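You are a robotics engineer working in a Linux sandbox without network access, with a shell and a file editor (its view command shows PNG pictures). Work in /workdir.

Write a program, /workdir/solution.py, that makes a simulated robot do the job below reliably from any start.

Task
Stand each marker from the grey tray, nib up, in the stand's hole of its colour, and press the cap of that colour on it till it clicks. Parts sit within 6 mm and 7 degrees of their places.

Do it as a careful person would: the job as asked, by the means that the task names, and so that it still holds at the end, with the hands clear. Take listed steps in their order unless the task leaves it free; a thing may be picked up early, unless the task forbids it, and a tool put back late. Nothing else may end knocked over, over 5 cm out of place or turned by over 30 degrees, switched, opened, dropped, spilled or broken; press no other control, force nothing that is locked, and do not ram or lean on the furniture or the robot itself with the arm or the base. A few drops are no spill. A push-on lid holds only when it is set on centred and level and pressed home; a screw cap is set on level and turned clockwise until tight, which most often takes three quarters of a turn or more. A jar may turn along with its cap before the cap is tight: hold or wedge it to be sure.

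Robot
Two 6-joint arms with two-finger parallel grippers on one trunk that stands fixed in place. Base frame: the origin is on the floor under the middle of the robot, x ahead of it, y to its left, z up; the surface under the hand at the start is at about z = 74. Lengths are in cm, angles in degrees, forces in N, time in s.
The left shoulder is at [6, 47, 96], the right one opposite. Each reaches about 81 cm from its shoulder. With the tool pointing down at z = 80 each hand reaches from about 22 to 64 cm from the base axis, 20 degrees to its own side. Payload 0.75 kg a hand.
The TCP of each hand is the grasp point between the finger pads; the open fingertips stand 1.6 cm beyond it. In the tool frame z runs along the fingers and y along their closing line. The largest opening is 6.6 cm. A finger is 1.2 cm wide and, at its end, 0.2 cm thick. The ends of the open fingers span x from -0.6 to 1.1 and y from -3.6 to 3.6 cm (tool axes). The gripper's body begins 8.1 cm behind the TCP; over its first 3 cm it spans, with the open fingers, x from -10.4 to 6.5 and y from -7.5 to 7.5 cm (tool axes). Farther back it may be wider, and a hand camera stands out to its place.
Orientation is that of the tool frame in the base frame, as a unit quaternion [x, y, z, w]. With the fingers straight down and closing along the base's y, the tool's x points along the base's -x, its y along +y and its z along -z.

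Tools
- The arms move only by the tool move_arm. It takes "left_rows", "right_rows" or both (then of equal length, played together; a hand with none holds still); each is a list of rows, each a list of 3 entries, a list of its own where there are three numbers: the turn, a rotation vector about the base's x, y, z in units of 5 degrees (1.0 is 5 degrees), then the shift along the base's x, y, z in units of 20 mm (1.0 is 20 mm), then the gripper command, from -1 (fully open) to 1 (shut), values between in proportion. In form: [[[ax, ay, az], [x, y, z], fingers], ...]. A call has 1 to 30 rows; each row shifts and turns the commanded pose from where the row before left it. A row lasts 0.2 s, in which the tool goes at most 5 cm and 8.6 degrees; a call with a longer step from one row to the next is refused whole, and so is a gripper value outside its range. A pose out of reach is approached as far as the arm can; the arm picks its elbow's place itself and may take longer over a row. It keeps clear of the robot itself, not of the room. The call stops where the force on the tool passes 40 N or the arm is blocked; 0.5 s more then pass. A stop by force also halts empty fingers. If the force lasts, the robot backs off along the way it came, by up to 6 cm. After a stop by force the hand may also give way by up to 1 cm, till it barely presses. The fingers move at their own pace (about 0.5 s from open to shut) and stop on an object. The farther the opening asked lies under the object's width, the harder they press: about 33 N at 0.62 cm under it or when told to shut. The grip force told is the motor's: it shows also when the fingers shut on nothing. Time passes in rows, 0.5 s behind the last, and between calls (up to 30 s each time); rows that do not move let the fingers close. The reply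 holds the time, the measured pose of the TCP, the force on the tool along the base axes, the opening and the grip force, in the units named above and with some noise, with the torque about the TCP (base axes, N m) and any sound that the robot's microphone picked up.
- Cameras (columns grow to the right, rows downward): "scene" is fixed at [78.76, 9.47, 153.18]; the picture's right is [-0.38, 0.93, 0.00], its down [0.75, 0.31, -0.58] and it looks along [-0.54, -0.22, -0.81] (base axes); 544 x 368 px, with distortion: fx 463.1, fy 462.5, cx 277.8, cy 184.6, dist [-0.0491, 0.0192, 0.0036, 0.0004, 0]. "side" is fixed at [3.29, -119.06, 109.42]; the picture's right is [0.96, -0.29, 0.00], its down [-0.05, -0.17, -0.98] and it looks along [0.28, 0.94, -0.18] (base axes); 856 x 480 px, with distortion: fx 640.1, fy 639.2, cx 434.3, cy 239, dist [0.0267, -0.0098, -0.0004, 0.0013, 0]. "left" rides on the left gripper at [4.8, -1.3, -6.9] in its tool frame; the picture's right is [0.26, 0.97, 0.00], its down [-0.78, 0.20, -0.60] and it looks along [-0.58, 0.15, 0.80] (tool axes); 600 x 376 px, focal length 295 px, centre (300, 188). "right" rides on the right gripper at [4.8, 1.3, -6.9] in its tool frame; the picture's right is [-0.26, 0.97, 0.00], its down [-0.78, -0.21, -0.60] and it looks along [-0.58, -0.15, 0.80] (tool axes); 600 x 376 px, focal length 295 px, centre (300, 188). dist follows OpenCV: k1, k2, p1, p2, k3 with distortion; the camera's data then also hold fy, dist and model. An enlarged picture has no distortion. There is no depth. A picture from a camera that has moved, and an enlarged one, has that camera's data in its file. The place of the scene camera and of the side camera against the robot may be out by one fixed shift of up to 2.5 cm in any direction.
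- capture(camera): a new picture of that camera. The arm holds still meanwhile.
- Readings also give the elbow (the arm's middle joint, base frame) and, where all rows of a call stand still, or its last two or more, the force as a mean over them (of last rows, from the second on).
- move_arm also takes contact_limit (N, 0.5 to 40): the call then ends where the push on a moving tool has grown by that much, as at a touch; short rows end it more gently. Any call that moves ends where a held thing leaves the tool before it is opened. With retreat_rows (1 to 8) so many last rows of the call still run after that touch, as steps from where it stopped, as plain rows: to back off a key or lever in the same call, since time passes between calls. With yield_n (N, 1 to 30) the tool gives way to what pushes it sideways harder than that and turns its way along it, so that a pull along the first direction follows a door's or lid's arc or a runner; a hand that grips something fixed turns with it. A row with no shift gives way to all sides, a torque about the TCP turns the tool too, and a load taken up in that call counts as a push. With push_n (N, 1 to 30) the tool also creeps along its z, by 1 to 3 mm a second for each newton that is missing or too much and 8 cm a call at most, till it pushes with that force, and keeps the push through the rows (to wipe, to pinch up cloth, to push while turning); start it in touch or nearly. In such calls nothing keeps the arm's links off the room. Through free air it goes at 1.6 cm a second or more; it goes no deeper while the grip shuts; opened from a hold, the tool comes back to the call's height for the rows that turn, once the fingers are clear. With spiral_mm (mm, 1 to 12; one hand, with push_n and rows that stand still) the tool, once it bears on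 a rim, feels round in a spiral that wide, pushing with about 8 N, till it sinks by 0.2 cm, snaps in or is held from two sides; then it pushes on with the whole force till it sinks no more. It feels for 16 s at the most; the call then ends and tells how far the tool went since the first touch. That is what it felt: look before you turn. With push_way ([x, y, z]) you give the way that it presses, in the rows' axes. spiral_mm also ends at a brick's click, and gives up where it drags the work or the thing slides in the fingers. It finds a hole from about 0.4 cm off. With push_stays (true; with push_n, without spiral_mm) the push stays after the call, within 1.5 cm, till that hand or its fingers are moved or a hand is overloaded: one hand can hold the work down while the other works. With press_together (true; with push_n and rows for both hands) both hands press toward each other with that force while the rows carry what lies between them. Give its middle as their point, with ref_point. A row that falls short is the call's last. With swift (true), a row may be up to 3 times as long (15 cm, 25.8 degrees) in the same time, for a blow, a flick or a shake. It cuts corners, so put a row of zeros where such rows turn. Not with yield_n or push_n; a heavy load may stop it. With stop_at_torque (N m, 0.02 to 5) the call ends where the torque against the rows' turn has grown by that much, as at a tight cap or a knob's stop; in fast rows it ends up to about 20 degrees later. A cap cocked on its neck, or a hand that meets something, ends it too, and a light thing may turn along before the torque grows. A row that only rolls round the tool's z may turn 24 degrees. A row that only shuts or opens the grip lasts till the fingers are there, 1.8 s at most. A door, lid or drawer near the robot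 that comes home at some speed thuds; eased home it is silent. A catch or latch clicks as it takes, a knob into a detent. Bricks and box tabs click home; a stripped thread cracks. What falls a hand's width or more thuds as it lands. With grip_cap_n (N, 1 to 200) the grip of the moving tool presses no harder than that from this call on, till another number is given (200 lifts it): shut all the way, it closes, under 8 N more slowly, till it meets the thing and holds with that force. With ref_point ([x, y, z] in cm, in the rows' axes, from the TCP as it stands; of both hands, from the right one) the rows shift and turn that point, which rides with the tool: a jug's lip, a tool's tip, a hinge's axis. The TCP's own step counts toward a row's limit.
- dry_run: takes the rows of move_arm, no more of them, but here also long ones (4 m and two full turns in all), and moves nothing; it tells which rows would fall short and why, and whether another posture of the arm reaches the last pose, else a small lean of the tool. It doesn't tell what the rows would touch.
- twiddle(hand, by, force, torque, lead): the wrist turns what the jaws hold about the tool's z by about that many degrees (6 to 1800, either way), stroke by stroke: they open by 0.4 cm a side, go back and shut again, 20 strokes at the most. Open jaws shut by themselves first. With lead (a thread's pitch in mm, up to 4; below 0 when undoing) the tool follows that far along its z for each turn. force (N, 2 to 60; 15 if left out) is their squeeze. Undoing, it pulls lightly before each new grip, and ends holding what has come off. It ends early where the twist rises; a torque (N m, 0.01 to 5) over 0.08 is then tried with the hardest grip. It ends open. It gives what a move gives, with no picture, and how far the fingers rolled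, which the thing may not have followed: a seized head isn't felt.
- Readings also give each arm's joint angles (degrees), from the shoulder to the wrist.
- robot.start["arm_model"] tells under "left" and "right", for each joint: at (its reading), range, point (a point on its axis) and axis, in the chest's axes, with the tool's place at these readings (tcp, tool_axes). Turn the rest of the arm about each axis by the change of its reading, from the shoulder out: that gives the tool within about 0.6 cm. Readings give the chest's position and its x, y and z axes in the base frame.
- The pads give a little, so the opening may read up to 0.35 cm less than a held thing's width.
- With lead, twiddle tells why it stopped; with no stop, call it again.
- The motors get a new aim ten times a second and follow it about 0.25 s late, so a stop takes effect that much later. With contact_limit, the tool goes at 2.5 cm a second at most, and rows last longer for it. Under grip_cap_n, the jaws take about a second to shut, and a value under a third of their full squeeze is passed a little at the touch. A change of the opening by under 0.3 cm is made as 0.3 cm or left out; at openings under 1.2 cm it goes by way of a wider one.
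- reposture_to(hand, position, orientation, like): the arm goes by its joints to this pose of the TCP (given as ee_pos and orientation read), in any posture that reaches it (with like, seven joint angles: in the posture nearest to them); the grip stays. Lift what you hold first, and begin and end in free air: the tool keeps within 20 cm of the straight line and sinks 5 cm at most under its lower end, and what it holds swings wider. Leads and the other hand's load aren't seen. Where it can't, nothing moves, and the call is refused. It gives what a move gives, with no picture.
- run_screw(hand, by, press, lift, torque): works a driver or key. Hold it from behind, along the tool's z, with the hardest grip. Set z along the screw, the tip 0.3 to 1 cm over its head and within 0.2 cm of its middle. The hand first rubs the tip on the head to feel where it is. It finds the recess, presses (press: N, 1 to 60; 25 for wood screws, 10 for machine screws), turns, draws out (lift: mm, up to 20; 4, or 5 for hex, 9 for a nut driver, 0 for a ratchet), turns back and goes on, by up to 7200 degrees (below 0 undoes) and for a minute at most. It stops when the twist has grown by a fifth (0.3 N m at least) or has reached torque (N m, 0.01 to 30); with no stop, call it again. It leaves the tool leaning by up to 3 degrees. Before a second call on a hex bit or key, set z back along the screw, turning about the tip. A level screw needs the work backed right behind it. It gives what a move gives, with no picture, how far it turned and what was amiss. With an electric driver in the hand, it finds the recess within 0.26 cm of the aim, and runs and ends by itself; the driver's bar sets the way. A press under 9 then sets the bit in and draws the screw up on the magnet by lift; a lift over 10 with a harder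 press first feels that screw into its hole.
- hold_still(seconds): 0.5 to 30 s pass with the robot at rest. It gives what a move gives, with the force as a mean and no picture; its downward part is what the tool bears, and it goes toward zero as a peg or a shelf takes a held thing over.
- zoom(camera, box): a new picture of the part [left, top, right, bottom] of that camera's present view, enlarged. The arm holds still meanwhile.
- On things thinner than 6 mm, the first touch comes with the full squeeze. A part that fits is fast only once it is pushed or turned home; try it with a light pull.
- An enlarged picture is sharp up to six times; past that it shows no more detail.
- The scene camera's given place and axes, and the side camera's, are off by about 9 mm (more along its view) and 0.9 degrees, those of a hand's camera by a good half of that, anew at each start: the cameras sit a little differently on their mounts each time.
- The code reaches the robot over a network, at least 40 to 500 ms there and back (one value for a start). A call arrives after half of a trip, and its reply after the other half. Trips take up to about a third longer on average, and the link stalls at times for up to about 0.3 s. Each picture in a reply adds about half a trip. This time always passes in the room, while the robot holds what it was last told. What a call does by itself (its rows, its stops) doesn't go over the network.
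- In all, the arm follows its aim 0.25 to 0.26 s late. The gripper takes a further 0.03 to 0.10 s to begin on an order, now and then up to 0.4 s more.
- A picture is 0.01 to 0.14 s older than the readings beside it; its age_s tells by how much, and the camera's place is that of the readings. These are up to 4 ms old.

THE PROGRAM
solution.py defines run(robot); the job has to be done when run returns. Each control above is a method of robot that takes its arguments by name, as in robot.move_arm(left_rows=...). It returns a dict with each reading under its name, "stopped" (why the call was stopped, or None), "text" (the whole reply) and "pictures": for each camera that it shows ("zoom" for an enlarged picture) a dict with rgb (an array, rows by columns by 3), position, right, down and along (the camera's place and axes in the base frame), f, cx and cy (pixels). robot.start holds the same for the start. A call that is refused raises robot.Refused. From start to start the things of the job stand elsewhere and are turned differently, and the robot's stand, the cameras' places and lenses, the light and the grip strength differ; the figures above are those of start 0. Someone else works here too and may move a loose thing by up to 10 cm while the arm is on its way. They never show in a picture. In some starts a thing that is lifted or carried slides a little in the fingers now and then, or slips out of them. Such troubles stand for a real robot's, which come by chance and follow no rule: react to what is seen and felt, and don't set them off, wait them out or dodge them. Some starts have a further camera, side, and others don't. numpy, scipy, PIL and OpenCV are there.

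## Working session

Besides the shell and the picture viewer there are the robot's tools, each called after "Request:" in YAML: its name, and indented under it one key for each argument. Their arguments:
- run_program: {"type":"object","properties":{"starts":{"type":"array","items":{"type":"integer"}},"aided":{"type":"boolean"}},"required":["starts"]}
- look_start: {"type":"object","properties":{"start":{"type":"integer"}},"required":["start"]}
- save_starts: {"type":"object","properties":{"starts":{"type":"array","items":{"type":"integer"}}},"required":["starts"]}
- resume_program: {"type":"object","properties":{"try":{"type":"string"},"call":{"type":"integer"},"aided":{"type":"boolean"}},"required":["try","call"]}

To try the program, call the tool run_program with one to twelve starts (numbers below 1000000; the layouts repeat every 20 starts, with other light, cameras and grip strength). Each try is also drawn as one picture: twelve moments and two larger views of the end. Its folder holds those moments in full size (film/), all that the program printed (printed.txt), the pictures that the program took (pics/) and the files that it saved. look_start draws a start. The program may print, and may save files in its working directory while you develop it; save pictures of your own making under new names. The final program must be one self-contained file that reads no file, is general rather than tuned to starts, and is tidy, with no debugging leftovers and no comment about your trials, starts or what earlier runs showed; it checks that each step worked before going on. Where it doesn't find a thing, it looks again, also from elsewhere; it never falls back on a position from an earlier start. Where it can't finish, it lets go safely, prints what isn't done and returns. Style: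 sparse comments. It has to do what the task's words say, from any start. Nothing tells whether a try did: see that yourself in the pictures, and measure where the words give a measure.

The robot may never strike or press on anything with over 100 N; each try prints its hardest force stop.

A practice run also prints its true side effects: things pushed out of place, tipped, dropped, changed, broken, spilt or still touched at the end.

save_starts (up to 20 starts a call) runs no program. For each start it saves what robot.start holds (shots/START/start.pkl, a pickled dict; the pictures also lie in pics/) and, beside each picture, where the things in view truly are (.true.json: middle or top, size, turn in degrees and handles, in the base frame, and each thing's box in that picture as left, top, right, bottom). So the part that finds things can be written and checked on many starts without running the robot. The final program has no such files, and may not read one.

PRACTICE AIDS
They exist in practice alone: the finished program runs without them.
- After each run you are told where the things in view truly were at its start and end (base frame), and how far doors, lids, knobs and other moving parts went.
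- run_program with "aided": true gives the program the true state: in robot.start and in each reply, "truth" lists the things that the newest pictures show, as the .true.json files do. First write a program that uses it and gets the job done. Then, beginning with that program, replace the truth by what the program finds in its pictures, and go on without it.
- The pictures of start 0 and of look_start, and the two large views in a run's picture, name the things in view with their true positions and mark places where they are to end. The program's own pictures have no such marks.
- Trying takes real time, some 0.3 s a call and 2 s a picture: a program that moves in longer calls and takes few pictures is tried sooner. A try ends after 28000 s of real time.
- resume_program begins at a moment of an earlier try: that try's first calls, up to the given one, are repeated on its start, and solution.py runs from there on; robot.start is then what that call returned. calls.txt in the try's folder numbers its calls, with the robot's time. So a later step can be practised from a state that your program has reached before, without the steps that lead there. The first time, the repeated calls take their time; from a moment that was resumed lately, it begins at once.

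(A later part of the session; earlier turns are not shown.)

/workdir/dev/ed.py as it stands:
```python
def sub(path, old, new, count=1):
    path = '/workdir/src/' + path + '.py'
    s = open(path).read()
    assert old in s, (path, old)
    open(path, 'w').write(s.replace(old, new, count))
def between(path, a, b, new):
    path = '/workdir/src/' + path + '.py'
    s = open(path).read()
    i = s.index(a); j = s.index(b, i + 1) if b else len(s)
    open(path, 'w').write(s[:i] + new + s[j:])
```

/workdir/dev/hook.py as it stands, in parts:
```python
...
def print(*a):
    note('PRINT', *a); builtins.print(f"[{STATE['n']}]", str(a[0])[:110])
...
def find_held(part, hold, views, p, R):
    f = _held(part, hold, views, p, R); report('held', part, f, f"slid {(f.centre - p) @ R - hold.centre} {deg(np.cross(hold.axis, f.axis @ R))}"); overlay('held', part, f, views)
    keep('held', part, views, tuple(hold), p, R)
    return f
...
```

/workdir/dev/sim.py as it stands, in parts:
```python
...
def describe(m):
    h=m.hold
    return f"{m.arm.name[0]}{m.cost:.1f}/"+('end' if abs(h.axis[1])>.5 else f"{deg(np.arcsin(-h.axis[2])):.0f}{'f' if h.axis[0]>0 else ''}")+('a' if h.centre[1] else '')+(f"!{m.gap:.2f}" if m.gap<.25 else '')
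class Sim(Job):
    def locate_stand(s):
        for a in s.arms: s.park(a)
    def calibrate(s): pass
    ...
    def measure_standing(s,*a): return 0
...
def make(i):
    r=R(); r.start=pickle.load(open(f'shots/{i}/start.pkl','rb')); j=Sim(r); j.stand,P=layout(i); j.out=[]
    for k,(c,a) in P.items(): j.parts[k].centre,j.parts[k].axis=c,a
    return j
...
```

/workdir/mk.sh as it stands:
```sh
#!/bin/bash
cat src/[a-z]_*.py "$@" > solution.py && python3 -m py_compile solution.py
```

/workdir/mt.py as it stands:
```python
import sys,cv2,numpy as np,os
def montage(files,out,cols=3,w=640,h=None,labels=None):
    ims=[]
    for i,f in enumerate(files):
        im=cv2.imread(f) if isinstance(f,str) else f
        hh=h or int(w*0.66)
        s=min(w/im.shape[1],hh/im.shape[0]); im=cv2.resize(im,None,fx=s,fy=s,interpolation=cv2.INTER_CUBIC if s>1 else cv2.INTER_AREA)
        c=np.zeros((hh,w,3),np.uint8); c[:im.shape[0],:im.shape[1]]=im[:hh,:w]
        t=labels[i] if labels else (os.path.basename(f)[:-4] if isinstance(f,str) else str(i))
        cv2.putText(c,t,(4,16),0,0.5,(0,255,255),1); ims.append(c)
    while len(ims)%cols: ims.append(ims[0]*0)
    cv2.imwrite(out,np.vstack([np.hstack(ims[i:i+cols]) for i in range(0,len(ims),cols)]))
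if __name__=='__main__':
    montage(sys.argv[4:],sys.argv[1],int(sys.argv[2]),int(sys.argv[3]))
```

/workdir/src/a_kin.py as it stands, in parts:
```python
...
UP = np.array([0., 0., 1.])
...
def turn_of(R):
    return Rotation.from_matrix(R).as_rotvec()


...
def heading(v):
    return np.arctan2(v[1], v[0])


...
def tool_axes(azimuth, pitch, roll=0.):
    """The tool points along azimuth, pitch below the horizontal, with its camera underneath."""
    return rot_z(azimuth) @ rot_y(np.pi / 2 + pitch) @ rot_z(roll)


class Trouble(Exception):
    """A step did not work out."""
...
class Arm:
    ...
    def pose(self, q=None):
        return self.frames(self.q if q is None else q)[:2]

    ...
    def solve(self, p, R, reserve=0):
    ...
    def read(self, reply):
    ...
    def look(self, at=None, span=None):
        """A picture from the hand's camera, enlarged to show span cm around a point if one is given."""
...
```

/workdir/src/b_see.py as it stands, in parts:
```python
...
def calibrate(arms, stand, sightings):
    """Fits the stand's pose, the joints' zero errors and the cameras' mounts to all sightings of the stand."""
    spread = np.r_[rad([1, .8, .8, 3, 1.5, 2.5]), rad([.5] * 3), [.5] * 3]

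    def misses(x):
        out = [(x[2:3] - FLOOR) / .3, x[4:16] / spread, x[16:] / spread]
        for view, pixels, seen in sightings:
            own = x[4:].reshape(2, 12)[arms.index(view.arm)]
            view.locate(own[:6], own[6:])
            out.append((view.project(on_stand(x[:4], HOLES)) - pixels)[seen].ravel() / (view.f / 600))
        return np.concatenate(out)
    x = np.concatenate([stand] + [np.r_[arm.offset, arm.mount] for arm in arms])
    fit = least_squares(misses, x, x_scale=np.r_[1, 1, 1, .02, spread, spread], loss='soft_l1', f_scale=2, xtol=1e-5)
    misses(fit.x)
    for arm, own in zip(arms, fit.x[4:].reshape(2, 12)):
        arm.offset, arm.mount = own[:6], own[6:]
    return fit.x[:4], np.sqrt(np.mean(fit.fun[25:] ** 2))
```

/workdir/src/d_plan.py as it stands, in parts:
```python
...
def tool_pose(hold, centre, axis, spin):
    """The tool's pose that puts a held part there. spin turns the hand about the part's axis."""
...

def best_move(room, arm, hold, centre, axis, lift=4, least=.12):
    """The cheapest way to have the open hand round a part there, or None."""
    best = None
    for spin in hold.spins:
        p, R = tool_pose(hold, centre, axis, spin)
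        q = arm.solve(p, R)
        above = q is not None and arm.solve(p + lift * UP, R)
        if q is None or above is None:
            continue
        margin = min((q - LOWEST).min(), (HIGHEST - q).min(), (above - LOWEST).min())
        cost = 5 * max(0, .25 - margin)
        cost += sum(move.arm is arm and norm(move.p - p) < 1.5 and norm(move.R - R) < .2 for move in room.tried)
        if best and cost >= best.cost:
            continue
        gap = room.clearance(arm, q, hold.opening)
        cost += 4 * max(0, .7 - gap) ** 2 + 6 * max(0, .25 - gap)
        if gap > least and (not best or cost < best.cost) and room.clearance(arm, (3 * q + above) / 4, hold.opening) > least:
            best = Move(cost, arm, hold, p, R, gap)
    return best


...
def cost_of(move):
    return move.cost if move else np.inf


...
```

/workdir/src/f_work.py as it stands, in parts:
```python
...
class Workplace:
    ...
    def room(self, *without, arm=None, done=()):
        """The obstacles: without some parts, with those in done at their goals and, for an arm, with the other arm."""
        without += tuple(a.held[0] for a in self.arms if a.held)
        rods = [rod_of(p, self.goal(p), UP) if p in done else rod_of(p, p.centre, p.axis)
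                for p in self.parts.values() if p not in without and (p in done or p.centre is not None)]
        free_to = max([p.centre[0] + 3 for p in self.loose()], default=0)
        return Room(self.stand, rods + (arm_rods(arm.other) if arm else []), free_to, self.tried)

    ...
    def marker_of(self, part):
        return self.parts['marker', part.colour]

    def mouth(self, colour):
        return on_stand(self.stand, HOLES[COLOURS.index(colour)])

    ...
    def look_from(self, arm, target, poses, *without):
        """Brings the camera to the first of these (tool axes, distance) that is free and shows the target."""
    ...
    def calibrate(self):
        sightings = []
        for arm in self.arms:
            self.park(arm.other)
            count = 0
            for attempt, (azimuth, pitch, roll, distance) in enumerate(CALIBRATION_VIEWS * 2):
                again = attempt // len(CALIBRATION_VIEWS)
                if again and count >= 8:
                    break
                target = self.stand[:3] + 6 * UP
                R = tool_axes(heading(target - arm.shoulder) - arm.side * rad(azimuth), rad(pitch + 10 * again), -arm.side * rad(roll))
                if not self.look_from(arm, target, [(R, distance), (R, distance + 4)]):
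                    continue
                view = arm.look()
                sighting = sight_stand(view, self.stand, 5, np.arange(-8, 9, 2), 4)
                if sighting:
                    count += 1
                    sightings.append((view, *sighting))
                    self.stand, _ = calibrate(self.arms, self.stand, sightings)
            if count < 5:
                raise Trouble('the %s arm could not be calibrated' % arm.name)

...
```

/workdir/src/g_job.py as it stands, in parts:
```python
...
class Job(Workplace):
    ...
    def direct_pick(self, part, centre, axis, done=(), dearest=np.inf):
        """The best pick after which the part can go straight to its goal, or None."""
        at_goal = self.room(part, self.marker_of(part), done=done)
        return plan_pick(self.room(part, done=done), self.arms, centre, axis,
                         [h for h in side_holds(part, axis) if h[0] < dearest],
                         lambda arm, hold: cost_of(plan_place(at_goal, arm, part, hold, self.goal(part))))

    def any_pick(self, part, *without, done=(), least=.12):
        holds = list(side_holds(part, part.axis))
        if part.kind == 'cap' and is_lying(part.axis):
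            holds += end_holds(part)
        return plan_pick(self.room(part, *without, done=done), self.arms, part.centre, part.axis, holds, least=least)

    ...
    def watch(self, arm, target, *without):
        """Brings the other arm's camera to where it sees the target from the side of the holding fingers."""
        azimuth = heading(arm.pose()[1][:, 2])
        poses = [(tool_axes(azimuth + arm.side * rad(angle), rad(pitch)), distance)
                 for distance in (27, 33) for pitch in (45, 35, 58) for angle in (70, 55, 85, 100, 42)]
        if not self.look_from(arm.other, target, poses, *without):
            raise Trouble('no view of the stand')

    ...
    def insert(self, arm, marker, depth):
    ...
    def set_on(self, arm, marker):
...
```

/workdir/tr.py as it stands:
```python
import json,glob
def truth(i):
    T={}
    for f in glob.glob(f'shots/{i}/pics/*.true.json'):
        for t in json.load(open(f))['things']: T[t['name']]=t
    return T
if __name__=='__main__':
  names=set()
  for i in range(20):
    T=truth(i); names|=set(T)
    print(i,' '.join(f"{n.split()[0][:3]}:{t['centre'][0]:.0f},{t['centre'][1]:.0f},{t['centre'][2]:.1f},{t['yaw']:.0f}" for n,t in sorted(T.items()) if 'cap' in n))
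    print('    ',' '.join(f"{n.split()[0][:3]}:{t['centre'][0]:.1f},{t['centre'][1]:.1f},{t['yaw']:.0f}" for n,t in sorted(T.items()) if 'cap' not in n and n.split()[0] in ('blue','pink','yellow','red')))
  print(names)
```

```bash
cd /workdir && cat src/g_job.py; cat dev/hook.py; cat dev/lg.sh dev/tb.sh dev/ed.py
```

```text
# ---------------------------------------------------------------- the job

class Job(Workplace):

    # -------- choosing a pick

    def direct_pick(self, part, centre, axis, done=(), dearest=np.inf):
        """The best pick after which the part can go straight to its goal, or None."""
        at_goal = self.room(part, self.marker_of(part), done=done)
        return plan_pick(self.room(part, done=done), self.arms, centre, axis,
                         [h for h in side_holds(part, axis) if h[0] < dearest],
                         lambda arm, hold: cost_of(plan_place(at_goal, arm, part, hold, self.goal(part))))

    def any_pick(self, part, *without, done=(), least=.12):
        holds = list(side_holds(part, part.axis))
        if part.kind == 'cap' and is_lying(part.axis):
            holds += end_holds(part)
        return plan_pick(self.room(part, *without, done=done), self.arms, part.centre, part.axis, holds, least=least)

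    def best_pick(self, part):
        direct = self.direct_pick(part, part.centre, part.axis)
        if cost_of(direct) < EASY - 1:
            return direct
        spare = self.any_pick(part)
        return direct if cost_of(direct) < cost_of(spare) + 1 else spare or self.any_pick(part, least=-.3)

    # -------- picking

    def hover(self, part, move):
        """Goes to where the hand's camera shows the whole part beyond the open fingers."""
        arm, p, R = move.arm, move.p, move.R
        self.park(arm.other)
        room, inward = self.room(arm=arm), level(heading(arm.shoulder - p))
        ends = np.array([part.at(way * part.length / 2) for way in (1, -1)])
        offsets = -7 * R[:, 2], 7 * UP, 7 * UP + 2 * inward, 4.5 * UP, 11 * UP + 3 * inward, 13 * UP + 6 * inward
        poses = [arm.solve(p + offset + aside * R[:, 0], R) for offset in offsets for aside in (0, 2, 4)]
        for q in sorted((q for q in poses if q is not None), key=lambda q: not arm.has_in_view(q, ends)):
            for opening in (OPEN, 4.6, move.hold.opening):
                if room.clearance(arm, q, opening) > .6:
                    if arm.width > opening + .2:
                        arm.grip(opening)
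                    self.travel(arm, q)
                    if arm.width < opening - .2:
                        arm.grip(opening)
                    return
        self.tried.append(move)
        raise Trouble('no room above the ' + part.name)

    def look_closely(self, arm, part):
        view = arm.look(part.centre, part.length + 3)
        axes = [rot_z(a) @ part.axis for a in rad([0, -8, 8] if part.kind == 'cap' else [0])]
        fits = find_near(part, [view], self.room(), part.at(part.band_middles[0]), axes, .75)
        if fits and fits[0].quality > .5:
            part.note(fits, 1)
            return True
        return False

    def look_aside(self, arm, part, angle):
        """A close look from another side, by that angle from the hand's own."""
        azimuth = heading(part.centre - arm.shoulder)
        poses = [(tool_axes(azimuth + rad(a), rad(pitch), rad(roll)), distance) for distance in (17, 21)
                 for a in (angle, angle / 2) for pitch in (85, 70) for roll in (0, angle)]
        return self.look_from(arm, part.centre, poses, part) and self.look_closely(arm, part)

    def pick(self, part, planner):
        """Plans a pick, checks the part from close by, plans anew if need be, and takes it."""
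        angles = [50, -50]
        for attempt in range(7):
            plan = planner(part)
            if not plan:
                raise Trouble('no way to take the ' + part.name)
            arm = plan.arm
            self.hover(part, plan)
            if not self.look_closely(arm, part):
                self.tried.append(plan)
                if angles and self.look_aside(arm, part, angles.pop()):
                    continue
                part.lose()
                raise Trouble('the %s is not where it was' % part.name)
            if part.certainty < .12 and angles:
                self.look_aside(arm, part, angles.pop())
                continue
            move = best_move(self.room(part), arm, plan.hold, part.centre, part.axis, least=min(.3, plan.gap - .1) - .05 * attempt)
            if move and norm(turn_of(move.R @ plan.R.T)) < rad(25):
                self.take(part, move)
                self.lift(arm, 4)
                return arm
        raise Trouble('no steady view of the ' + part.name)

    def take(self, part, move):
        arm, hold, p, R = move.arm, move.hold, move.p, move.R
        tip = np.array([PAD_X, 0, TIP])
        near = p + 1.5 * unit(UP - R[:, 2])
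        self.tried.append(move)
        arm.grip(hold.opening)
        self.go(arm, arm.line(near, R, .9))
        arm.settle(near, R, tip, .13)
        self.go(arm, arm.line(p, R, .4))
        for left in range(5, -1, -1):
            miss = arm.miss(p, R, tip)
            if not left or miss[2] < -.6 or norm(miss) < .12 or left < 3 and miss[2] > -.25:
                break
            arm.settle(p, R, tip, .12, 1)
        if miss[2] > -.3:
            arm.grip(0)
        width = part.length if is_endwise(hold) else 2 * part.radius
        if arm.opening or not width - .55 < arm.width < width + .25:
            if arm.width < .5:
                part.lose()
            arm.grip(hold.opening)
            self.lift(arm, 4)
            raise Trouble('the fingers missed the ' + part.name)
        p, R = arm.pose()
        axis = hold.axis if is_endwise(hold) else unit(part.axis @ R * [1, 0, 1])
        arm.held = part, hold._replace(centre=(part.centre - p) @ R * [1, 0, 1], axis=axis)

    def put_down(self, arm):
        """Lays what the hand holds on the tray, where it will be easy to take when its turn comes."""
        part, hold = arm.held
        self.park(arm.other)
        room, parts = self.room(), list(self.parts.values())
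        best = np.inf, None, part.centre, part.axis
        for cost, centre, axis in resting_places(room, part, part.axis[2] < .7) + [(20, part.centre, part.axis)]:
            if cost + .7 > best[0]:
                break
            move = best_move(room, arm, hold, centre, axis, least=.3 if cost < 20 else -1)
            if move and cost + move.cost < best[0]:
                onward = self.direct_pick(part, centre, axis, parts[:parts.index(part)], 1.2)
                cost += move.cost + min(cost_of(onward), 6 + .3 * abs(centre[1]))
                best = min(best, (cost, move, centre, axis), key=lambda b: b[0])
        _, move, centre, axis = best
        if not move:
            raise Trouble('no place for the ' + part.name)
        lowest = (move.p + FINGER_POINTS @ move.R.T)[:, 2].min()
        p = move.p + max(0, room.floor(centre) + .1 - lowest) * UP
        self.travel(arm, arm.solve(move.p + 4 * UP, move.R))
        self.go(arm, arm.line(p + .7 * UP, move.R, .8))
        arm.settle(p + .7 * UP, move.R, hold.centre, .15)
        self.go(arm, arm.line(p, move.R, .3))
        arm.held, part.centre, part.axis = None, centre, axis
        arm.grip(hold.opening)
        self.lift(arm, 4)

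    def shift(self, part):
        arm = self.pick(part, self.any_pick)
        self.put_down(arm)

    def make_way(self, part):
        """Moves a loose neighbour aside if it makes this part hard to take."""
        cost = min(cost_of(self.any_pick(part)), 9)
        for other in self.loose() if cost > EASY else []:
            if (other is not part and norm(other.centre - part.centre) < 3 + (other.length + part.length) / 2
                    and cost_of(self.any_pick(part, other)) < cost - 1.5 and cost_of(self.any_pick(other)) < cost):
                self.shift(other)
                return

    def clear_round(self, marker):
        """Moves the loose parts away that would be hard to take once this marker stands."""
        for other in self.loose():
            if other is not marker:
                later = cost_of(self.any_pick(other, done=[marker, self.parts['cap', marker.colour]]))
                if later > EASY and later > cost_of(self.any_pick(other)) + .5:
                    self.make_way(other)
                    self.shift(other)

    def fetch(self, part):
        """Takes the part, if need be by way of another place, and gives the move that brings it to its goal."""
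        self.make_way(part)
        for _ in range(4):
            arm = self.pick(part, self.best_pick)
            move = plan_place(self.room(self.marker_of(part)), arm, part, arm.held[1], self.goal(part))
            if move:
                return move
            self.put_down(arm)
        raise Trouble('no hold by which to place the ' + part.name)

    # -------- placing

    def watch(self, arm, target, *without):
        """Brings the other arm's camera to where it sees the target from the side of the holding fingers."""
        azimuth = heading(arm.pose()[1][:, 2])
        poses = [(tool_axes(azimuth + arm.side * rad(angle), rad(pitch)), distance)
                 for distance in (27, 33) for pitch in (45, 35, 58) for angle in (70, 55, 85, 100, 42)]
        if not self.look_from(arm.other, target, poses, *without):
            raise Trouble('no view of the stand')

    def measure_hold(self, arm, views):
        part, hold = arm.held
        p, R = arm.pose()
        fit = find_held(part, hold, views, p, R)
        if fit.quality < .3:
            raise Trouble('the %s does not show in the hand' % part.name)
        arm.held = part, hold._replace(centre=(fit.centre - p) @ R, axis=fit.axis @ R)

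    def measure_standing(self, part, views, least=.35):
        """Notes where the part stands. Gives how far that is above its goal, or infinity if it isn't seen."""
        fit = find_standing(part, views, self.mouth(part.colour), self.goal(part))
        if fit.quality < least:
            return np.inf
        part.centre, part.axis = fit.centre, fit.axis
        return (fit.centre - self.goal(part))[2]

    def top_view(self, arm, part):
        return arm.look(self.goal(part) + (part.length / 2 - 2) * UP, 9)

    def bring(self, arm, end, axis=UP, step=.6, within=None):
        """Brings the held part's foot there, turning the hand as little as can be. Gives how high it stayed."""
        part, hold = arm.held
        foot = hold.centre - hold.axis * part.length / 2
        R = arm.pose()[1]
        for _ in range(2):
            R = turn(np.cross(R @ hold.axis, axis)) @ R
        self.go(arm, arm.line(end - R @ foot, R, step))
        if within:
            arm.settle(end - R @ foot, R, foot, within)
        return -arm.miss(end - R @ foot, R, foot)[2]

    def let_go(self, arm):
        """Opens the hand, draws it back and checks that the part is in its place."""
        part, arm.held = arm.held[0], None
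        arm.grip(2 * part.radius + 1)
        p, R = arm.pose()
        part.centre, part.axis = self.goal(part), UP
        self.go(arm, arm.line(p - 4 * level(heading(R[:, 2])) + 3 * UP, R, .8))
        part.placed = self.measure_standing(part, [self.top_view(a, part) for a in self.arms]) < .5
        if not part.placed:
            raise Trouble('the %s is not seen in its place' % part.name)

    def insert(self, arm, marker, depth):
        for _ in range(3):
            below = arm.other.look(self.mouth(marker.colour) + UP, 10)
            self.track_stand(below)
            mouth = self.mouth(marker.colour)
            self.measure_hold(arm, [below, arm.other.look(mouth + 10 * UP, 11), arm.look()])
            before = arm.pose()[0]
            self.bring(arm, mouth + .5 * UP, within=.1)
            if norm((arm.pose()[0] - before)[:2]) < .5:
                break
        if self.bring(arm, mouth - 1.2 * UP, step=.35) < .6 and self.bring(arm, mouth - (depth - .2) * UP) < .8:
            return True
        self.bring(arm, mouth + 1.5 * UP)
        return False

    def stand_marker(self, marker):
        self.clear_round(marker)
        move = self.fetch(marker)
        arm, mouth = move.arm, self.mouth(marker.colour)
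        depth = mouth[2] - (move.p + move.R @ move.hold.centre)[2] + marker.length / 2
        self.travel(arm, arm.solve(move.p + (depth + 1.5) * UP, move.R))
        self.watch(arm, mouth + 4 * UP)
        if not any(self.insert(arm, marker, depth) for _ in range(3)):
            raise Trouble('the %s does not go in' % marker.name)
        self.let_go(arm)

    def set_on(self, arm, marker):
        cap = arm.held[0]
        self.track_stand(arm.other.look(self.mouth(marker.colour), 10))
        for _ in range(3):
            nib = marker.at(marker.length / 2)
            views = [arm.other.look(nib, 10), arm.look(nib, 9)]
            self.measure_hold(arm, views)
            self.measure_standing(marker, views)
            before = arm.pose()[0]
            self.bring(arm, marker.at(marker.length / 2 + .4), marker.axis, within=.09)
            if norm((arm.pose()[0] - before)[:2]) < .4:
                break
        seat = marker.bands[0][-1][0]
        arm.clicked = False
        if all(self.bring(arm, marker.at(seat + h), marker.axis, .3) < .7 or arm.clicked for h in (1, 0)):
            hold = arm.held[1]
            cap.certainty += 1
            arm.press(hold.centre - hold.axis * cap.length / 2, 27)
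        if not arm.clicked:
            cap.certainty -= .2
            self.bring(arm, marker.at(marker.length / 2 + 1), marker.axis)
        return arm.clicked

    def cap_marker(self, cap):
        marker = self.marker_of(cap)
        move = self.fetch(cap)
        arm = move.arm
        self.travel(arm, arm.solve(move.p + 4 * UP, move.R))
        self.watch(arm, self.mouth(cap.colour) + 5 * UP, marker)
        if not any(self.set_on(arm, marker) for _ in range(3)):
            hold = arm.held[1]
            if cap.certainty < 0:
                arm.held, cap.certainty = (cap, hold._replace(axis=-hold.axis)), -cap.certainty
            raise Trouble('the %s does not click' % cap.name)
        self.let_go(arm)

    def press_home(self, part):
        """Takes hold of a part that has got to its place but may not be right down, and presses it."""
        move = plan_pick(self.room(part, self.marker_of(part)), self.arms, part.centre, UP, side_holds(part, UP))
        if not move:
            raise Trouble('no way to press the ' + part.name)
        arm = move.arm
        self.hover(part, move)
        self.watch(arm, part.centre, part, self.marker_of(part))
        self.take(part, move)
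        arm.clicked = False
        arm.press(arm.held[1].centre, 27 if part.kind == 'cap' else 9)
        self.let_go(arm)

    # -------- all in all

    def free_hands(self):
        for arm in self.arms:
            if arm.held:
                arm.grip(0)
                if arm.width > .5:
                    self.put_down(arm)
                else:
                    arm.held[0].centre = arm.held = None

    def inspect_goal(self, part):
        """Looks with both hands for the part in its hole or on its marker. Gives what measure_standing gives."""
        target, views = self.goal(part) + (part.length / 2 - 2) * UP, []
        for arm in self.busier_first():
            self.park(arm.other)
            poses = [(tool_axes(-arm.side * rad(azimuth), rad(pitch)), 22) for pitch in (55, 70) for azimuth in (40, 20, 60)]
            if self.look_from(arm, target, poses, part, self.marker_of(part)):
                views.append(self.top_view(arm, part))
        return self.measure_standing(part, views, .45) if views else np.inf

    def place(self, part):
        self.free_hands()
        if part.centre is None or norm(part.centre - self.goal(part)) < 3:
            part.centre, self.upset = None, True
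            height = self.inspect_goal(part)
            part.placed = part.kind == 'marker' and height < .5
            if height < np.inf:
                return part.placed or self.press_home(part)
        if self.upset:
            self.survey()
        if part.centre is None:
            raise Trouble('the %s was not found' % part.name)
        (self.stand_marker if part.kind == 'marker' else self.cap_marker)(part)

    def work(self):
        self.locate_stand()
        self.calibrate()
        self.survey()
        for _, part in itertools.product(range(3), self.parts.values()):
            for _ in range(3):
                if not part.placed and (part.kind == 'marker' or self.marker_of(part).placed):
                    self.attempt(self.place, part)

    def attempt(self, step, *arguments):
        try:
            step(*arguments)
        except (Trouble, self.arms[0].robot.Refused) as trouble:
            print(trouble)
            self.upset = True

    def finish(self):
        self.attempt(self.free_hands)
        for arm in self.arms * 2:
            self.attempt(self.park, arm)


def run(robot):
    job = Job(robot)
    job.attempt(job.work)
    job.finish()
    missing = [part.name for part in job.parts.values() if not part.placed]
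    print('Not done: ' + ', '.join(missing) if missing else 'All markers stand in their holes with their caps on.')


# ================= development hooks
import pickle, time, traceback, builtins
np.set_printoptions(precision=2, suppress=True, linewidth=190)
OUT = open('log.txt', 'w'); STATE = dict(n=0, t=0, truth={}, k=0); KEEP = True
def note(*a):
    builtins.print(f"[{STATE['n']} {STATE['t']:.0f}s]", *a, file=OUT, flush=True)
def print(*a):
    note('PRINT', *a); builtins.print(f"[{STATE['n']}]", str(a[0])[:110])
class Proxy:
    def __init__(s, r): s.r = r; s.start = r.start; s.Refused = r.Refused; s.take(r.start)
    def take(s, rep):
        for t in rep.get('truth') or []:
            STATE['truth'][t['name']] = t
    def __getattr__(s, name):
        def call(**k):
            rep = getattr(s.r, name)(**k); STATE['n'] += 1; STATE['t'] = rep.get('time', STATE['t']); s.take(rep)
            extra = {x: rep[x] for x in rep if name != 'zoom' and x not in ('pictures', 'text', 'truth', 'stopped', 'time') and not x.startswith(('left', 'right', 'chest', 'taken', 'stop'))}
            if name == 'move_arm':
                h = 'left' if 'left_rows' in k else 'right'; F = np.array(rep[h + '_contact_force'])
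                if rep.get('stopped') or extra or norm(F) > 9: note(name, h, rep.get('stopped') or '', extra or '', 'F', F, 'w', rep[h + '_gripper_width'])
            elif extra: note(name, extra)
            return rep
        return call
def true_pose(part):
    for n, t in STATE['truth'].items():
        w = n.split()
        if w[0] == part.colour and w[-1] == part.kind: return t
def overlay(tag, part, fit, views, bands=None):
    ims = []
    for v in views[:3]:
        im = np.clip(v.rgb[..., ::-1] * 200, 0, 255).astype(np.uint8).copy()
        e = cv2.morphologyEx(v.free, cv2.MORPH_GRADIENT, np.ones((2, 2), np.uint8)); im[e > 0] = (0, 160, 255)
        if fit:
            s, o, n = part.outline(fit.centre, fit.axis, v, bands or part.bands, .15)
            for u in np.clip(v.project(fit.centre + s * fit.axis + o), -999, 999): cv2.circle(im, (int(u[0] * 8), int(u[1] * 8)), 7, (255, 255, 0), -1, cv2.LINE_AA, 3)
        ims.append(cv2.resize(im, (600, 376)))
    cv2.imwrite(f"o{STATE['n']:04d}_{tag}_{part.colour}_{part.kind}.jpg", np.hstack(ims))
def report(tag, part, fit, more=''):
    t = true_pose(part)
    if not fit: return note(tag, part.name, 'NONE', t and t['centre'])
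    s = f"q {fit.quality:.2f} c {fit.centre} yaw {deg(heading(fit.axis)):.0f} tilt {deg(np.arccos(np.clip(fit.axis[2], -1, 1))):.1f}"
    if t: s += f" | err {fit.centre - t['centre']} tyaw {t['yaw']} ttilt {t.get('tilt')}"
    note(tag, part.name, s, more)
def packed(views):
    return [{k: (np.clip(x * 150, 0, 255).astype(np.uint8) if k == 'rgb' else x) for k, x in v.__dict__.items() if k not in ('arm', 'paints')} for v in views]
def keep(tag, part, views, *args):
    if KEEP: pickle.dump((tag, part.kind, part.colour, packed(views), args, true_pose(part)), open(f"v{STATE['n']:04d}_{tag}_{part.colour}_{part.kind}.pkl", 'wb'))
_any, _near, _held, _standing, _cal = find_anywhere, find_near, find_held, find_standing, calibrate
def find_anywhere(part, views, room):
    if STATE.get('sv') != STATE['n']:
        STATE['sv'] = STATE['n']; note('survey views', len(views))
        if KEEP: pickle.dump((packed(views), room.stand, dict(STATE['truth'])), open(f"s{STATE['n']:04d}.pkl", 'wb'))
    STATE['quiet'] = True; f = list(_any(part, views, room)); STATE['quiet'] = False; return f
_note = Part.note
def noted(s, fits, weight):
    _note(s, fits, weight)
    report('survey' if weight < 1 else 'near', s, Fit(fits[0].quality, s.centre, s.axis), f'cert {s.certainty:.2f} m {fits[0].quality - fits[1].quality:.2f}')
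Part.note = noted
def find_near(part, views, room, *a):
    f = _near(part, views, room, *a)
    if not STATE.get('quiet'):
        if not f or f[0].quality <= .5: report('near-bad', part, f and f[0])
        overlay('near', part, f and f[0], views); keep('near', part, views, room.stand, *a)
    return f
def find_held(part, hold, views, p, R):
    f = _held(part, hold, views, p, R); report('held', part, f, f"slid {(f.centre - p) @ R - hold.centre} {deg(np.cross(hold.axis, f.axis @ R))}"); overlay('held', part, f, views)
    keep('held', part, views, tuple(hold), p, R)
    return f
def find_standing(part, views, mouth, centre):
    f = _standing(part, views, mouth, centre); report('standing', part, f, f"off {f.centre - centre}"); overlay('stand', part, f, views, part.bands[::2])
    keep('standing', part, views, mouth, centre)
    return f
def calibrate(arms, stand, sightings):
    r = _cal(arms, stand, sightings); STATE['cal'] = (len(sightings), r[0], round(float(r[1]), 2)); return r
_settle = Arm.settle
def settle(s, p, R, point=np.zeros(3), *a, **k):
    n = STATE['n']; r = _settle(s, p, R, point, *a, **k); p0, R0 = s.pose()
    if norm(s.miss(p, R, point)) > .3 or STATE['n'] - n > 3: note('settle', STATE['n'] - n, p0 + R0 @ point - p - R @ point, round(deg(norm(turn_of(R @ R0.T))), 2))
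    return r
Arm.settle = settle
def traced(name, show=lambda *a: '', after=None):
    f = getattr(Job, name)
    def g(s, *a, **k):
        if show: note('>', name, show(s, *a))
        try: r = f(s, *a, **k)
        except Trouble as e: note('!', name, e); raise
        if after: note('<', name, after(r, s, *a))
        return r
    setattr(Job, name, g)
def about(m):
    h = m.hold
    return f"{m.arm.name} cost {m.cost:.1f} gap {m.gap:.2f} open {h.opening:.2f} c {h.centre} " + ('end' if abs(h.axis[1]) > .5 else f"tilt {deg(np.arcsin(-h.axis[2])):.0f}{' flip' if h.axis[0] > 0 else ''}") + f" q {deg(m.arm.solve(m.p, m.R)).round()}"
traced('take', lambda s, part, m: part.name + ' ' + about(m), lambda r, s, part, m: m.arm.width)
traced('let_go', lambda s, arm, *a: f"{arm.width} {arm.pose()[0]} {deg(arm.q).round()}")
traced('survey', lambda s, *a: STATE.get('cal') if not s.surveys else '')
traced('press_home', lambda s, part: part.name)
traced('inspect_goal', None, lambda r, s, part: f'{part.name} {r:.2f}')
traced('look_aside', lambda s, arm, part, a: part.name, lambda r, *a: r)
_track = Job.track_stand
def track(s, view, *a):
    old = s.stand; _track(s, view, *a)
    if not a or s.stand is not old: note('stand', (s.stand - old) * [1, 1, 1, 8] if s.stand is not old else 'unseen')
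Job.track_stand = track
traced('shift', lambda s, part: part.name)
traced('put_down', lambda s, arm: arm.held[0].name, lambda r, s, arm: '')
traced('bring', None, lambda r, s, arm, end, *a: f"{end} high {r:.2f}")
_run = run
def run(robot):
    t0 = time.process_time()
    try: _run(Proxy(robot))
    except Exception:
        traceback.print_exc(file=OUT); builtins.print(traceback.format_exc()[-400:])
    note('cpu', time.process_time() - t0); OUT.close()
#!/bin/bash
grep -v "survey [a-z]* [mc]\|   F \[\|\] ! \|survey views" runs/$1/log.txt | awk -F'[][ ]' -v a=$2 -v b=$3 '($2>=a && $2<=b)' | cut -c1-${4:-175}
#!/bin/bash
# usage: tb.sh run [lines before]
for d in runs/$1*; do echo "== $d"; grep -v "survey [a-z]* [mc]\|< bring\|   F \[\|^\[[0-9]* [0-9]*s\] ! " $d/log.txt | grep -B${2:-2} "PRINT" | grep -v "^--\|All markers\|standing [a-z]* cap\|let_go" | cut -c1-${3:-175}; done
def sub(path, old, new, count=1):
    path = '/workdir/src/' + path + '.py'
    s = open(path).read()
    assert old in s, (path, old)
    open(path, 'w').write(s.replace(old, new, count))
def between(path, a, b, new):
    path = '/workdir/src/' + path + '.py'
    s = open(path).read()
    i = s.index(a); j = s.index(b, i + 1) if b else len(s)
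    open(path, 'w').write(s[:i] + new + s[j:])
```

```bash
cd /workdir && ls runs | tr '\n' ' ' && echo && grep -h "move_arm" runs/01[012]*/log.txt | grep -v "   F \[" | sed 's/^\[[0-9]* [0-9]*s\] //' | sed 's/F \[.*//' | sort | uniq -c | sort -rn | head -20; echo; grep -h "] held" runs/01[12]*/log.txt | awk '{print $4,$5,$7}' | sort -k3 -n | head -20
```

```text
002_start0 003_start0 003_start3 003_start7 004_start0 005_start0 006_start0 006_start3 007_start0 008_start0 009_start0 009_start1 010_start10 010_start2 010_start3 010_start7 010_start8 010_start9 011_start10 011_start11 011_start14 011_start4 011_start5 011_start6 012_start12 012_start13 012_start15 012_start16 012_start17 012_start18 012_start19 012_start25 012_start26 
    100 move_arm right  {'heard': 'snap'} 
     66 move_arm left  {'heard': 'snap'} 
      1 move_arm left stopped in row 7 (left hand): the held thing left the tool; the commanded pose is now the measured one  
      1 move_arm left stopped in row 3 (left hand): the force on the tool passed its limit at 40 N (the readings are from after the stop); the commanded pose is now the measured one  

green marker 0.26
green marker 0.27
purple cap 0.30
green marker 0.35
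green marker 0.36
green marker 0.37
green marker 0.39
green marker 0.41
green marker 0.41
green marker 0.46
orange marker 0.49
green marker 0.50
green marker 0.51
red cap 0.51
green cap 0.52
pink marker 0.52
green marker 0.53
green marker 0.54
green cap 0.55
green marker 0.55
```

```bash
cd /workdir && cat > dev/slid.py <<'EOF'
import sys, re, glob, numpy as np
for pat in sys.argv[1:]:
  for d in sorted(glob.glob(f'runs/{pat}*')):
    try: L = open(d + '/log.txt').read().splitlines()
    except Exception: continue
    out = []
    for l in L:
        m = re.search(r'held (\w+ \w+) q (\S+).*slid \[(.*?)\] \[(.*?)\]', l)
        if m:
            s = np.array(m[3].split(), float); a = np.array(m[4].split(), float)
            if np.linalg.norm(s) > .45 or np.linalg.norm(a) > 5: out.append(f"{l.split(']')[0]}] {m[1]} q{m[2]} {s} {a}")
    print(d, len(out)); print('\n'.join('   ' + o for o in out[:6]))
EOF
python3 dev/slid.py 010 011 012 | grep -v '^$'
```

```text
runs/010_start10 2
   [379 1003s] black cap q0.82 [-0.56 -0.01  0.01] [ 0.31  2.83 -0.86]
   [660 1670s] yellow cap q0.66 [-0.49 -0.03  0.07] [-0.02  0.48  0.09]
runs/010_start2 0
runs/010_start3 5
   [237 596s] green cap q0.60 [ 0.02 -0.   -0.14] [ 0.02 -6.71  0.44]
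   [290 730s] green cap q0.60 [-0.52 -0.06  0.06] [ 0.06  5.38 -0.16]
   [453 1131s] purple cap q0.44 [-0.18 -0.03 -0.1 ] [ 0.02 15.15 -0.13]
   [459 1141s] purple cap q0.53 [ 0.04 -0.02  0.26] [ -0.04 -11.34  -0.12]
   [565 1388s] orange cap q0.55 [ 0.24 -0.01 -0.09] [-0.33 -6.3   0.89]
runs/010_start7 2
   [258 686s] green cap q0.31 [-0.35  0.02  0.19] [-0.02 10.43 -1.23]
   [604 1546s] yellow cap q0.54 [ 0.21 -0.02 -0.12] [  0.28 -11.27  -1.75]
runs/010_start8 1
   [273 703s] black cap q0.90 [-0.56  0.02  0.05] [-0.01  1.57  0.08]
runs/010_start9 1
   [436 979s] black cap q0.85 [ 0.14  0.01 -0.18] [-0.51 -6.81  0.51]
runs/011_start10 4
   [110 316s] red cap q0.85 [-0.36 -0.04  0.33] [-0.05  0.24  0.14]
   [148 408s] blue marker q0.61 [-0.46 -0.01  0.21] [ 0.   -2.41 -0.61]
   [382 973s] pink marker q0.52 [-0.5  -0.04  0.07] [ 0.14 -1.42 -0.81]
   [529 1326s] yellow cap q0.55 [ 0.29 -0.04 -0.43] [ 0.07 -0.26 -0.19]
runs/011_start11 0
runs/011_start14 0
runs/011_start4 0
runs/011_start5 0
runs/011_start6 0
runs/012_start12 0
runs/012_start13 0
runs/012_start15 0
runs/012_start16 0
runs/012_start17 1
   [395 996s] purple cap q0.76 [ 0.65 -0.02 -0.32] [-0.16 -0.09  0.43]
runs/012_start18 0
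runs/012_start19 0
runs/012_start25 0
runs/012_start26 0
```

```bash
cd /workdir && grep -l "held thing left" runs/*/log.txt; grep -h -B8 -A12 "held thing left" runs/01*/log.txt | grep -v "survey [a-z]* [mc]" | cut -c1-200; grep "held green marker q 0.[234]" runs/01[12]*/log.txt | cut -c1-220
```

```text
runs/010_start10/log.txt
[412 1078s] < bring [47.86  0.38 77.86] high 0.25
[413 1080s] < bring [47.86  0.38 75.41] high 0.03
[413 1080s] > let_go 1.34 [47.14  0.59 82.57] [ -61.   49.   86.  108.   46. -134.]
[417 1085s] standing purple marker q 0.83 c [47.89  0.4  81.68] yaw -154 tilt 0.2 | err [-0.01  0.6   0.08] tyaw -106.0 ttilt 0 off [ 0.02  0.02 -0.03]
[421 1101s] near purple cap q 0.76 c [33.   11.37 75.14] yaw -102 tilt 90.6 | err [-0.1   0.47  0.04] tyaw -148.0 ttilt 91 
[424 1113s] near purple cap q 0.69 c [33.01 11.09 75.19] yaw -101 tilt 90.7 | err [-0.09  0.19  0.09] tyaw -148.0 ttilt 91 
[424 1113s] > take purple cap left cost 3.6 gap -0.01 open 2.56 c [-0.49  0.    1.45] tilt -10 q [-46.  38.  94. -17.  52.  65.]
[429 1123s] < take 1.31
[430 1126s] move_arm left stopped in row 7 (left hand): the held thing left the tool; the commanded pose is now the measured one  F [-4.2  3.3  0.1] w 0.0
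[430 1126s] PRINT stopped in row 7 (left hand): the held thing left the tool; the commanded pose is now the measured one
[431 1127s] > survey 
[435 1138s] move_arm left   F [-8.5  6.3 -3. ] w 0.0
[442 1156s] move_arm right   F [-7.4 -9.  -4.6] w 2.56
[446 1162s] move_arm right   F [18.3  7.1  3. ] w 2.56
runs/011_start4/log.txt:[262 628s] held green marker q 0.46 c [58.   -8.51 87.92] yaw 6 tilt 0.5 | err [0.9  0.09 0.02] tyaw -78.0 ttilt 1 slid [-0.21 -0.02 -0.01] [-0.07  0.34  0.39]
runs/011_start5/log.txt:[294 753s] held green marker q 0.41 c [ 47.3  -13.58  87.99] yaw -106 tilt 0.3 | err [0.3  0.02 0.09] tyaw -82.0 ttilt 1 slid [-0.18 -0.04 -0.04] [-0.17  0.24  0.47]
runs/011_start5/log.txt:[300 762s] held green marker q 0.36 c [ 47.2  -13.88  87.29] yaw 42 tilt 0.9 | err [ 0.4  -0.08  0.09] tyaw -83.0 ttilt 1 slid [-0.08  0.01  0.03] [ 0.15  0.16 -0.42]
runs/011_start5/log.txt:[306 771s] held green marker q 0.27 c [ 47.17 -13.92  87.22] yaw 26 tilt 0.8 | err [ 0.57 -0.02  0.12] tyaw -82.0 ttilt 3 slid [-0.11  0.01  0.13] [-0.02 -0.26  0.07]
runs/011_start5/log.txt:[356 901s] held green marker q 0.41 c [ 47.28 -13.65  87.95] yaw -65 tilt 0.4 | err [ 0.28 -0.05  0.05] tyaw -89.0 ttilt 1 slid [-0.19 -0.02 -0.02] [-0.17  0.    0.48]
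runs/011_start5/log.txt:[361 908s] held green marker q 0.37 c [ 47.03 -13.8   87.02] yaw 21 tilt 2.3 | err [ 0.43 -0.    0.12] tyaw -87.0 ttilt 3 slid [-0.01  0.02  0.05] [ 0.06  1.07 -0.2 ]
runs/011_start5/log.txt:[367 918s] held green marker q 0.26 c [ 47.16 -13.9   87.07] yaw 20 tilt 2.1 | err [0.66 0.   0.07] tyaw -86.0 ttilt 5 slid [-0.13 -0.01  0.16] [ 0.02  0.93 -0.09]
runs/011_start5/log.txt:[416 1046s] held green marker q 0.35 c [ 47.27 -13.65  88.04] yaw -98 tilt 1.0 | err [ 0.27 -0.05  0.04] tyaw -94.0 ttilt 1 slid [-0.19  0.03  0.01] [-0.22 -0.04  1.22]
runs/011_start5/log.txt:[424 1059s] held green marker q 0.39 c [ 47.06 -13.9   87.05] yaw 3 tilt 3.0 | err [ 0.36 -0.    0.05] tyaw -94.0 ttilt 4 slid [-0.04 -0.02 -0.01] [-0.01  2.13 -0.21]
```

```bash
cd /workdir && ls runs/011_start5 | grep "held_green_marker" | head; ls runs/012_start12 | grep "held_purple_cap"; python3 mt.py view/h1.jpg 1 1800 runs/011_start5/o0294_held_green_marker.jpg $(ls runs/012_start12/o*held_purple_cap.jpg | head -1)
```

```text
o0294_held_green_marker.jpg
o0300_held_green_marker.jpg
o0306_held_green_marker.jpg
o0356_held_green_marker.jpg
o0361_held_green_marker.jpg
o0367_held_green_marker.jpg
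o0416_held_green_marker.jpg
o0424_held_green_marker.jpg
v0294_held_green_marker.pkl
v0300_held_green_marker.pkl
o0385_held_purple_cap.jpg
o0438_held_purple_cap.jpg
v0385_held_purple_cap.pkl
v0438_held_purple_cap.pkl
```

View /workdir/view/h1.jpg

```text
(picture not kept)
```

```bash
cd /workdir && cp -r src dev/src_012 && cat > /tmp/e1.py <<'EOF'
import sys; sys.path.insert(0, '/workdir/dev')
from ed import *
sub('d_plan', '''def best_move(room, arm, hold, centre, axis, lift=4, least=.12):
    """The cheapest way to have the open hand round a part there, or None."""
    best = None
    for spin in hold.spins:
        p, R = tool_pose(hold, centre, axis, spin)
        q = arm.solve(p, R)
        above = q is not None and arm.solve(p + lift * UP, R)
        if q is None or above is None:
            continue
''', '''def best_move(room, arm, hold, centre, axis, lift=4, least=.12, like=None):
    """The cheapest way to have the open hand round a part there, or None. like keeps it near those tool axes."""
    best = None
    for spin in hold.spins:
        p, R = tool_pose(hold, centre, axis, spin)
        q = arm.solve(p, R)
        above = None if q is None else arm.solve(p + lift * UP, R)
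        if above is None or like is not None and norm(turn_of(R @ like.T)) > rad(25):
            continue
''')
sub('g_job', '''            move = best_move(self.room(part), arm, plan.hold, part.centre, part.axis, least=min(.3, plan.gap - .1) - .05 * attempt)
            if move and norm(turn_of(move.R @ plan.R.T)) < rad(25):
''', '''            least = min(.3, plan.gap - .1) - .05 * attempt
            move = best_move(self.room(part), arm, plan.hold, part.centre, part.axis, least=least, like=plan.R)
            if move:
''')
between('g_job', '    def watch(self', '    def measure_standing', '''    def watch(self, arm, angle, target, *without):
        """Brings the other arm's camera to where it sees the target at about that angle to the holding fingers."""
        azimuth = heading(arm.pose()[1][:, 2])
        angles = sorted((70, 55, 85, 100, 42), key=lambda a: abs(a - angle))
        poses = [(tool_axes(azimuth + arm.side * rad(a), rad(pitch)), distance)
                 for distance in (27, 33) for pitch in (45, 35, 58) for a in angles]
        if not self.look_from(arm.other, target, poses, *without):
            raise Trouble('no view of the stand')

    def measure_hold(self, arm, views):
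        """Notes how the part lies in the hand. Gives whether it was seen there."""
        part, hold = arm.held
        p, R = arm.pose()
        fit = find_held(part, hold, views, p, R)
        if fit.quality > .25:
            arm.held = part, hold._replace(centre=(fit.centre - p) @ R, axis=fit.axis @ R)
        return fit.quality > .25

''')
sub('g_job', '''    def insert(self, arm, marker, depth):
        for _ in range(3):
''', '''    def insert(self, arm, marker, depth, angle):
        self.watch(arm, angle, self.mouth(marker.colour) + 4 * UP)
        for _ in range(3):
''')
sub('g_job', '''            self.measure_hold(arm, [below, arm.other.look(mouth + 10 * UP, 11), arm.look()])
''', '''            if not self.measure_hold(arm, [below, arm.other.look(mouth + 10 * UP, 11), arm.look()]):
                return False
''')
sub('g_job', '''        self.watch(arm, mouth + 4 * UP)
        if not any(self.insert(arm, marker, depth) for _ in range(3)):
''', '''        if not any(self.insert(arm, marker, depth, angle) for angle in WATCH_ANGLES):
''')
sub('g_job', '''    def set_on(self, arm, marker):
        cap = arm.held[0]
''', '''    def set_on(self, arm, marker, angle):
        cap = arm.held[0]
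        self.watch(arm, angle, self.mouth(cap.colour) + 5 * UP, marker)
''')
sub('g_job', '''            self.measure_hold(arm, views)
            self.measure_standing(marker, views)
''', '''            if not self.measure_hold(arm, views):
                return False
            self.measure_standing(marker, views)
''')
sub('g_job', '''        self.watch(arm, self.mouth(cap.colour) + 5 * UP, marker)
        if not any(self.set_on(arm, marker) for _ in range(3)):
''', '''        if not any(self.set_on(arm, marker, angle) for angle in WATCH_ANGLES):
''')
sub('g_job', "self.watch(arm, part.centre, part, self.marker_of(part))", "self.watch(arm, WATCH_ANGLES[0], part.centre, part, self.marker_of(part))")
sub('g_job', "class Job(Workplace):", "WATCH_ANGLES = 70, 95, 50\n\n\nclass Job(Workplace):")
sub('b_see', "    return fit.x[:4], np.sqrt(np.mean(fit.fun[25:] ** 2))", "    return fit.x[:4]")
sub('f_work', "self.stand, _ = calibrate(", "self.stand = calibrate(")
EOF
python3 /tmp/e1.py && sed -i "s/STATE\['cal'\] = (len(sightings), r\[0\], round(float(r\[1\]), 2))/STATE['cal'] = (len(sightings), r)/" dev/hook.py && ./mk.sh dev/hook.py && sed -n 1,80p dev/sim.py
```

```text
import sys,time,glob,pickle; sys.path.insert(0,'.')
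exec(''.join(open(f).read() for f in sorted(glob.glob('src/[a-z]_*.py'))))
from tr import truth
np.set_printoptions(precision=1,suppress=True,linewidth=190)
class R: Refused=KeyError
def layout(i):
    T=truth(i); b,r=[np.array(T[n]['centre']) for n in('blue whiteboard marker','red whiteboard marker')]
    yaw=heading(r-b)-np.pi/2; c=(b+r)/2+8.1*level(yaw); stand=np.r_[c[:2],74.38,yaw]; P={}
    for n,t in T.items():
        w=n.split(); P[w[-1],w[0]]=np.array(t['centre']),level(rad(t['yaw']+(90 if w[-1]=='marker' else 0))) if t['tilt']>45 else UP.copy()
    return stand,P
def follow(s,path,opening=None,**k):
    if any(q is None for q in path): raise Exception('None in path')
    if len(path): s.reading=path[-1]
    if opening is not None: s.opening=opening; s.width=opening or s.fake
    return {'stopped':None}
Arm.follow=follow; Arm.settle=lambda *a,**k:True; Arm.look=lambda *a:None
def press(s,*a): s.clicked=True
Arm.press=press
def describe(m):
    h=m.hold
    return f"{m.arm.name[0]}{m.cost:.1f}/"+('end' if abs(h.axis[1])>.5 else f"{deg(np.arcsin(-h.axis[2])):.0f}{'f' if h.axis[0]>0 else ''}")+('a' if h.centre[1] else '')+(f"!{m.gap:.2f}" if m.gap<.25 else '')
class Sim(Job):
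    def locate_stand(s):
        for a in s.arms: s.park(a)
    def calibrate(s): pass
    def survey(s): s.upset=False
    def look_closely(s,arm,part):
        part.certainty=1
        if not arm.has_in_view(arm.q,np.array([part.at(w*part.length/2) for w in (1,-1)])): s.out.append('(noview '+part.name+')')
        return True
    def track_stand(s,*a): pass
    def measure_hold(s,*a): pass
    def measure_standing(s,*a): return 0
    def take(s,part,m):
        m.arm.fake=part.length if is_endwise(m.hold) else 2*part.radius
        if part.kind=='cap' or m.cost>1.2: s.out.append(part.colour[:3]+('M' if part.kind=='marker' else '')+' '+describe(m))
        Job.take(s,part,m)
    def put_down(s,arm):
        p=arm.held[0]; Job.put_down(s,arm); l=s.room().local(p.centre); s.out.append(f"->({l[0]:.0f},{l[1]:.0f},{deg(heading(p.axis)):.0f})")
def make(i):
    r=R(); r.start=pickle.load(open(f'shots/{i}/start.pkl','rb')); j=Sim(r); j.stand,P=layout(i); j.out=[]
    for k,(c,a) in P.items(): j.parts[k].centre,j.parts[k].axis=c,a
    return j
if __name__=='__main__':
  import builtins
  for i in map(int,sys.argv[1:]):
    j=make(i); t0=time.time()
    print=lambda *a: j.out.append('['+str(a[0])+']')
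    try: j.work()
    except Trouble as e: print('ABORT',e); print(e)
    builtins.print(i,j.stand[:2],f'{time.time()-t0:.0f}s',' '.join(j.out)[:700],flush=True)
```

```bash
cd /workdir && sed -i 's/    def measure_hold(s,\*a): pass/    def measure_hold(s,*a): return True/' dev/sim.py && timeout 500 python3 dev/sim.py 17 3 2>&1 | tail -5; df -h /workdir | tail -1; du -sh runs
```

```text
17 [49.6  3.5] 25s red l0.8/10a blu l0.2/end ->(0,26,180) blu l0.1/10 gre l0.8/20a bla r0.2/20 pur r0.3/10 pin r0.1/45 ora r1.0/20a!0.23 yel l0.5/end ->(0,17,180) yel l0.1/20
3 [49.5 -7.6] 21s ->(-8,28,-12) ->(-8,28,-12) (noview red marker) red r0.2/10 blu l0.1/20 gre l0.4/20 bla r1.2/20a!0.21 pur r0.1/10 pin l0.1/20 ora l0.1/20 yelM l1.3/10 yel l0.1/20
/dev/vda        252G  7.3G   74G   9% /
4.8G	runs
```

```bash
cd /workdir && cat > /tmp/s3.py <<'EOF'
import sys; sys.argv=['x']
exec(open('dev/sim.py').read().split("if __name__")[0])
for i in range(20):
    j=make(i); j.locate_stand(); s=''
    parts=list(j.parts.values())
    for p in parts:
        if p.kind=='marker':
            done=parts[:parts.index(p)]
            d=j.direct_pick(p,p.centre,p.axis,done); a=j.any_pick(p,done=done)
            if cost_of(d)>1.5: s+=f" {p.colour} at {p.centre[:2]} {deg(heading(p.axis)):.0f}: {d and describe(d)} any {a and describe(a)};"
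    print(i,j.stand[:2],s,flush=True)
EOF
timeout 550 python3 /tmp/s3.py
```

```text
0 [49.6 -6.5] 
1 [54.6 -1.5] 
2 [54.6 -6.5]  yellow at [47.2  7.5] 0: l2.0/0 any l1.3/-10;
3 [49.5 -7.6]  red at [47.3 21. ] -12: l2.7/20f any l0.8/0; purple at [47.1 16.5] -12: l2.3/0 any l0.8/0; yellow at [45.2  7.7] -12: l1.6/10 any l1.1/0;
4 [54.6 -1.5] 
5 [44.6 -6.5] 
6 [54.6 -6.5]  yellow at [47.2  7.5] 0: l2.0/0 any l1.3/-10;
7 [49.6  8.5]  pink at [42.2 -5.5] 0: r2.4/10 any r1.0/0;
8 [49.6 -6.5] 
9 [44.6 -1.5] 
10 [49.5  2.6]  blue at [ 47.3 -26. ] 12: r2.2/30f any r0.7/0;
11 [49.6 -6.5] 
12 [49.6 -1.5] 
13 [49.6  3.5] 
14 [44.6 -1.5]  pink at [ 37.2 -15.5] 0: None any None;
15 [49.6 -6.5] 
16 [44.6 -1.5] 
17 [49.6  3.5] 
18 [49.6 -1.5] 
19 [44.6 -6.5] 
```

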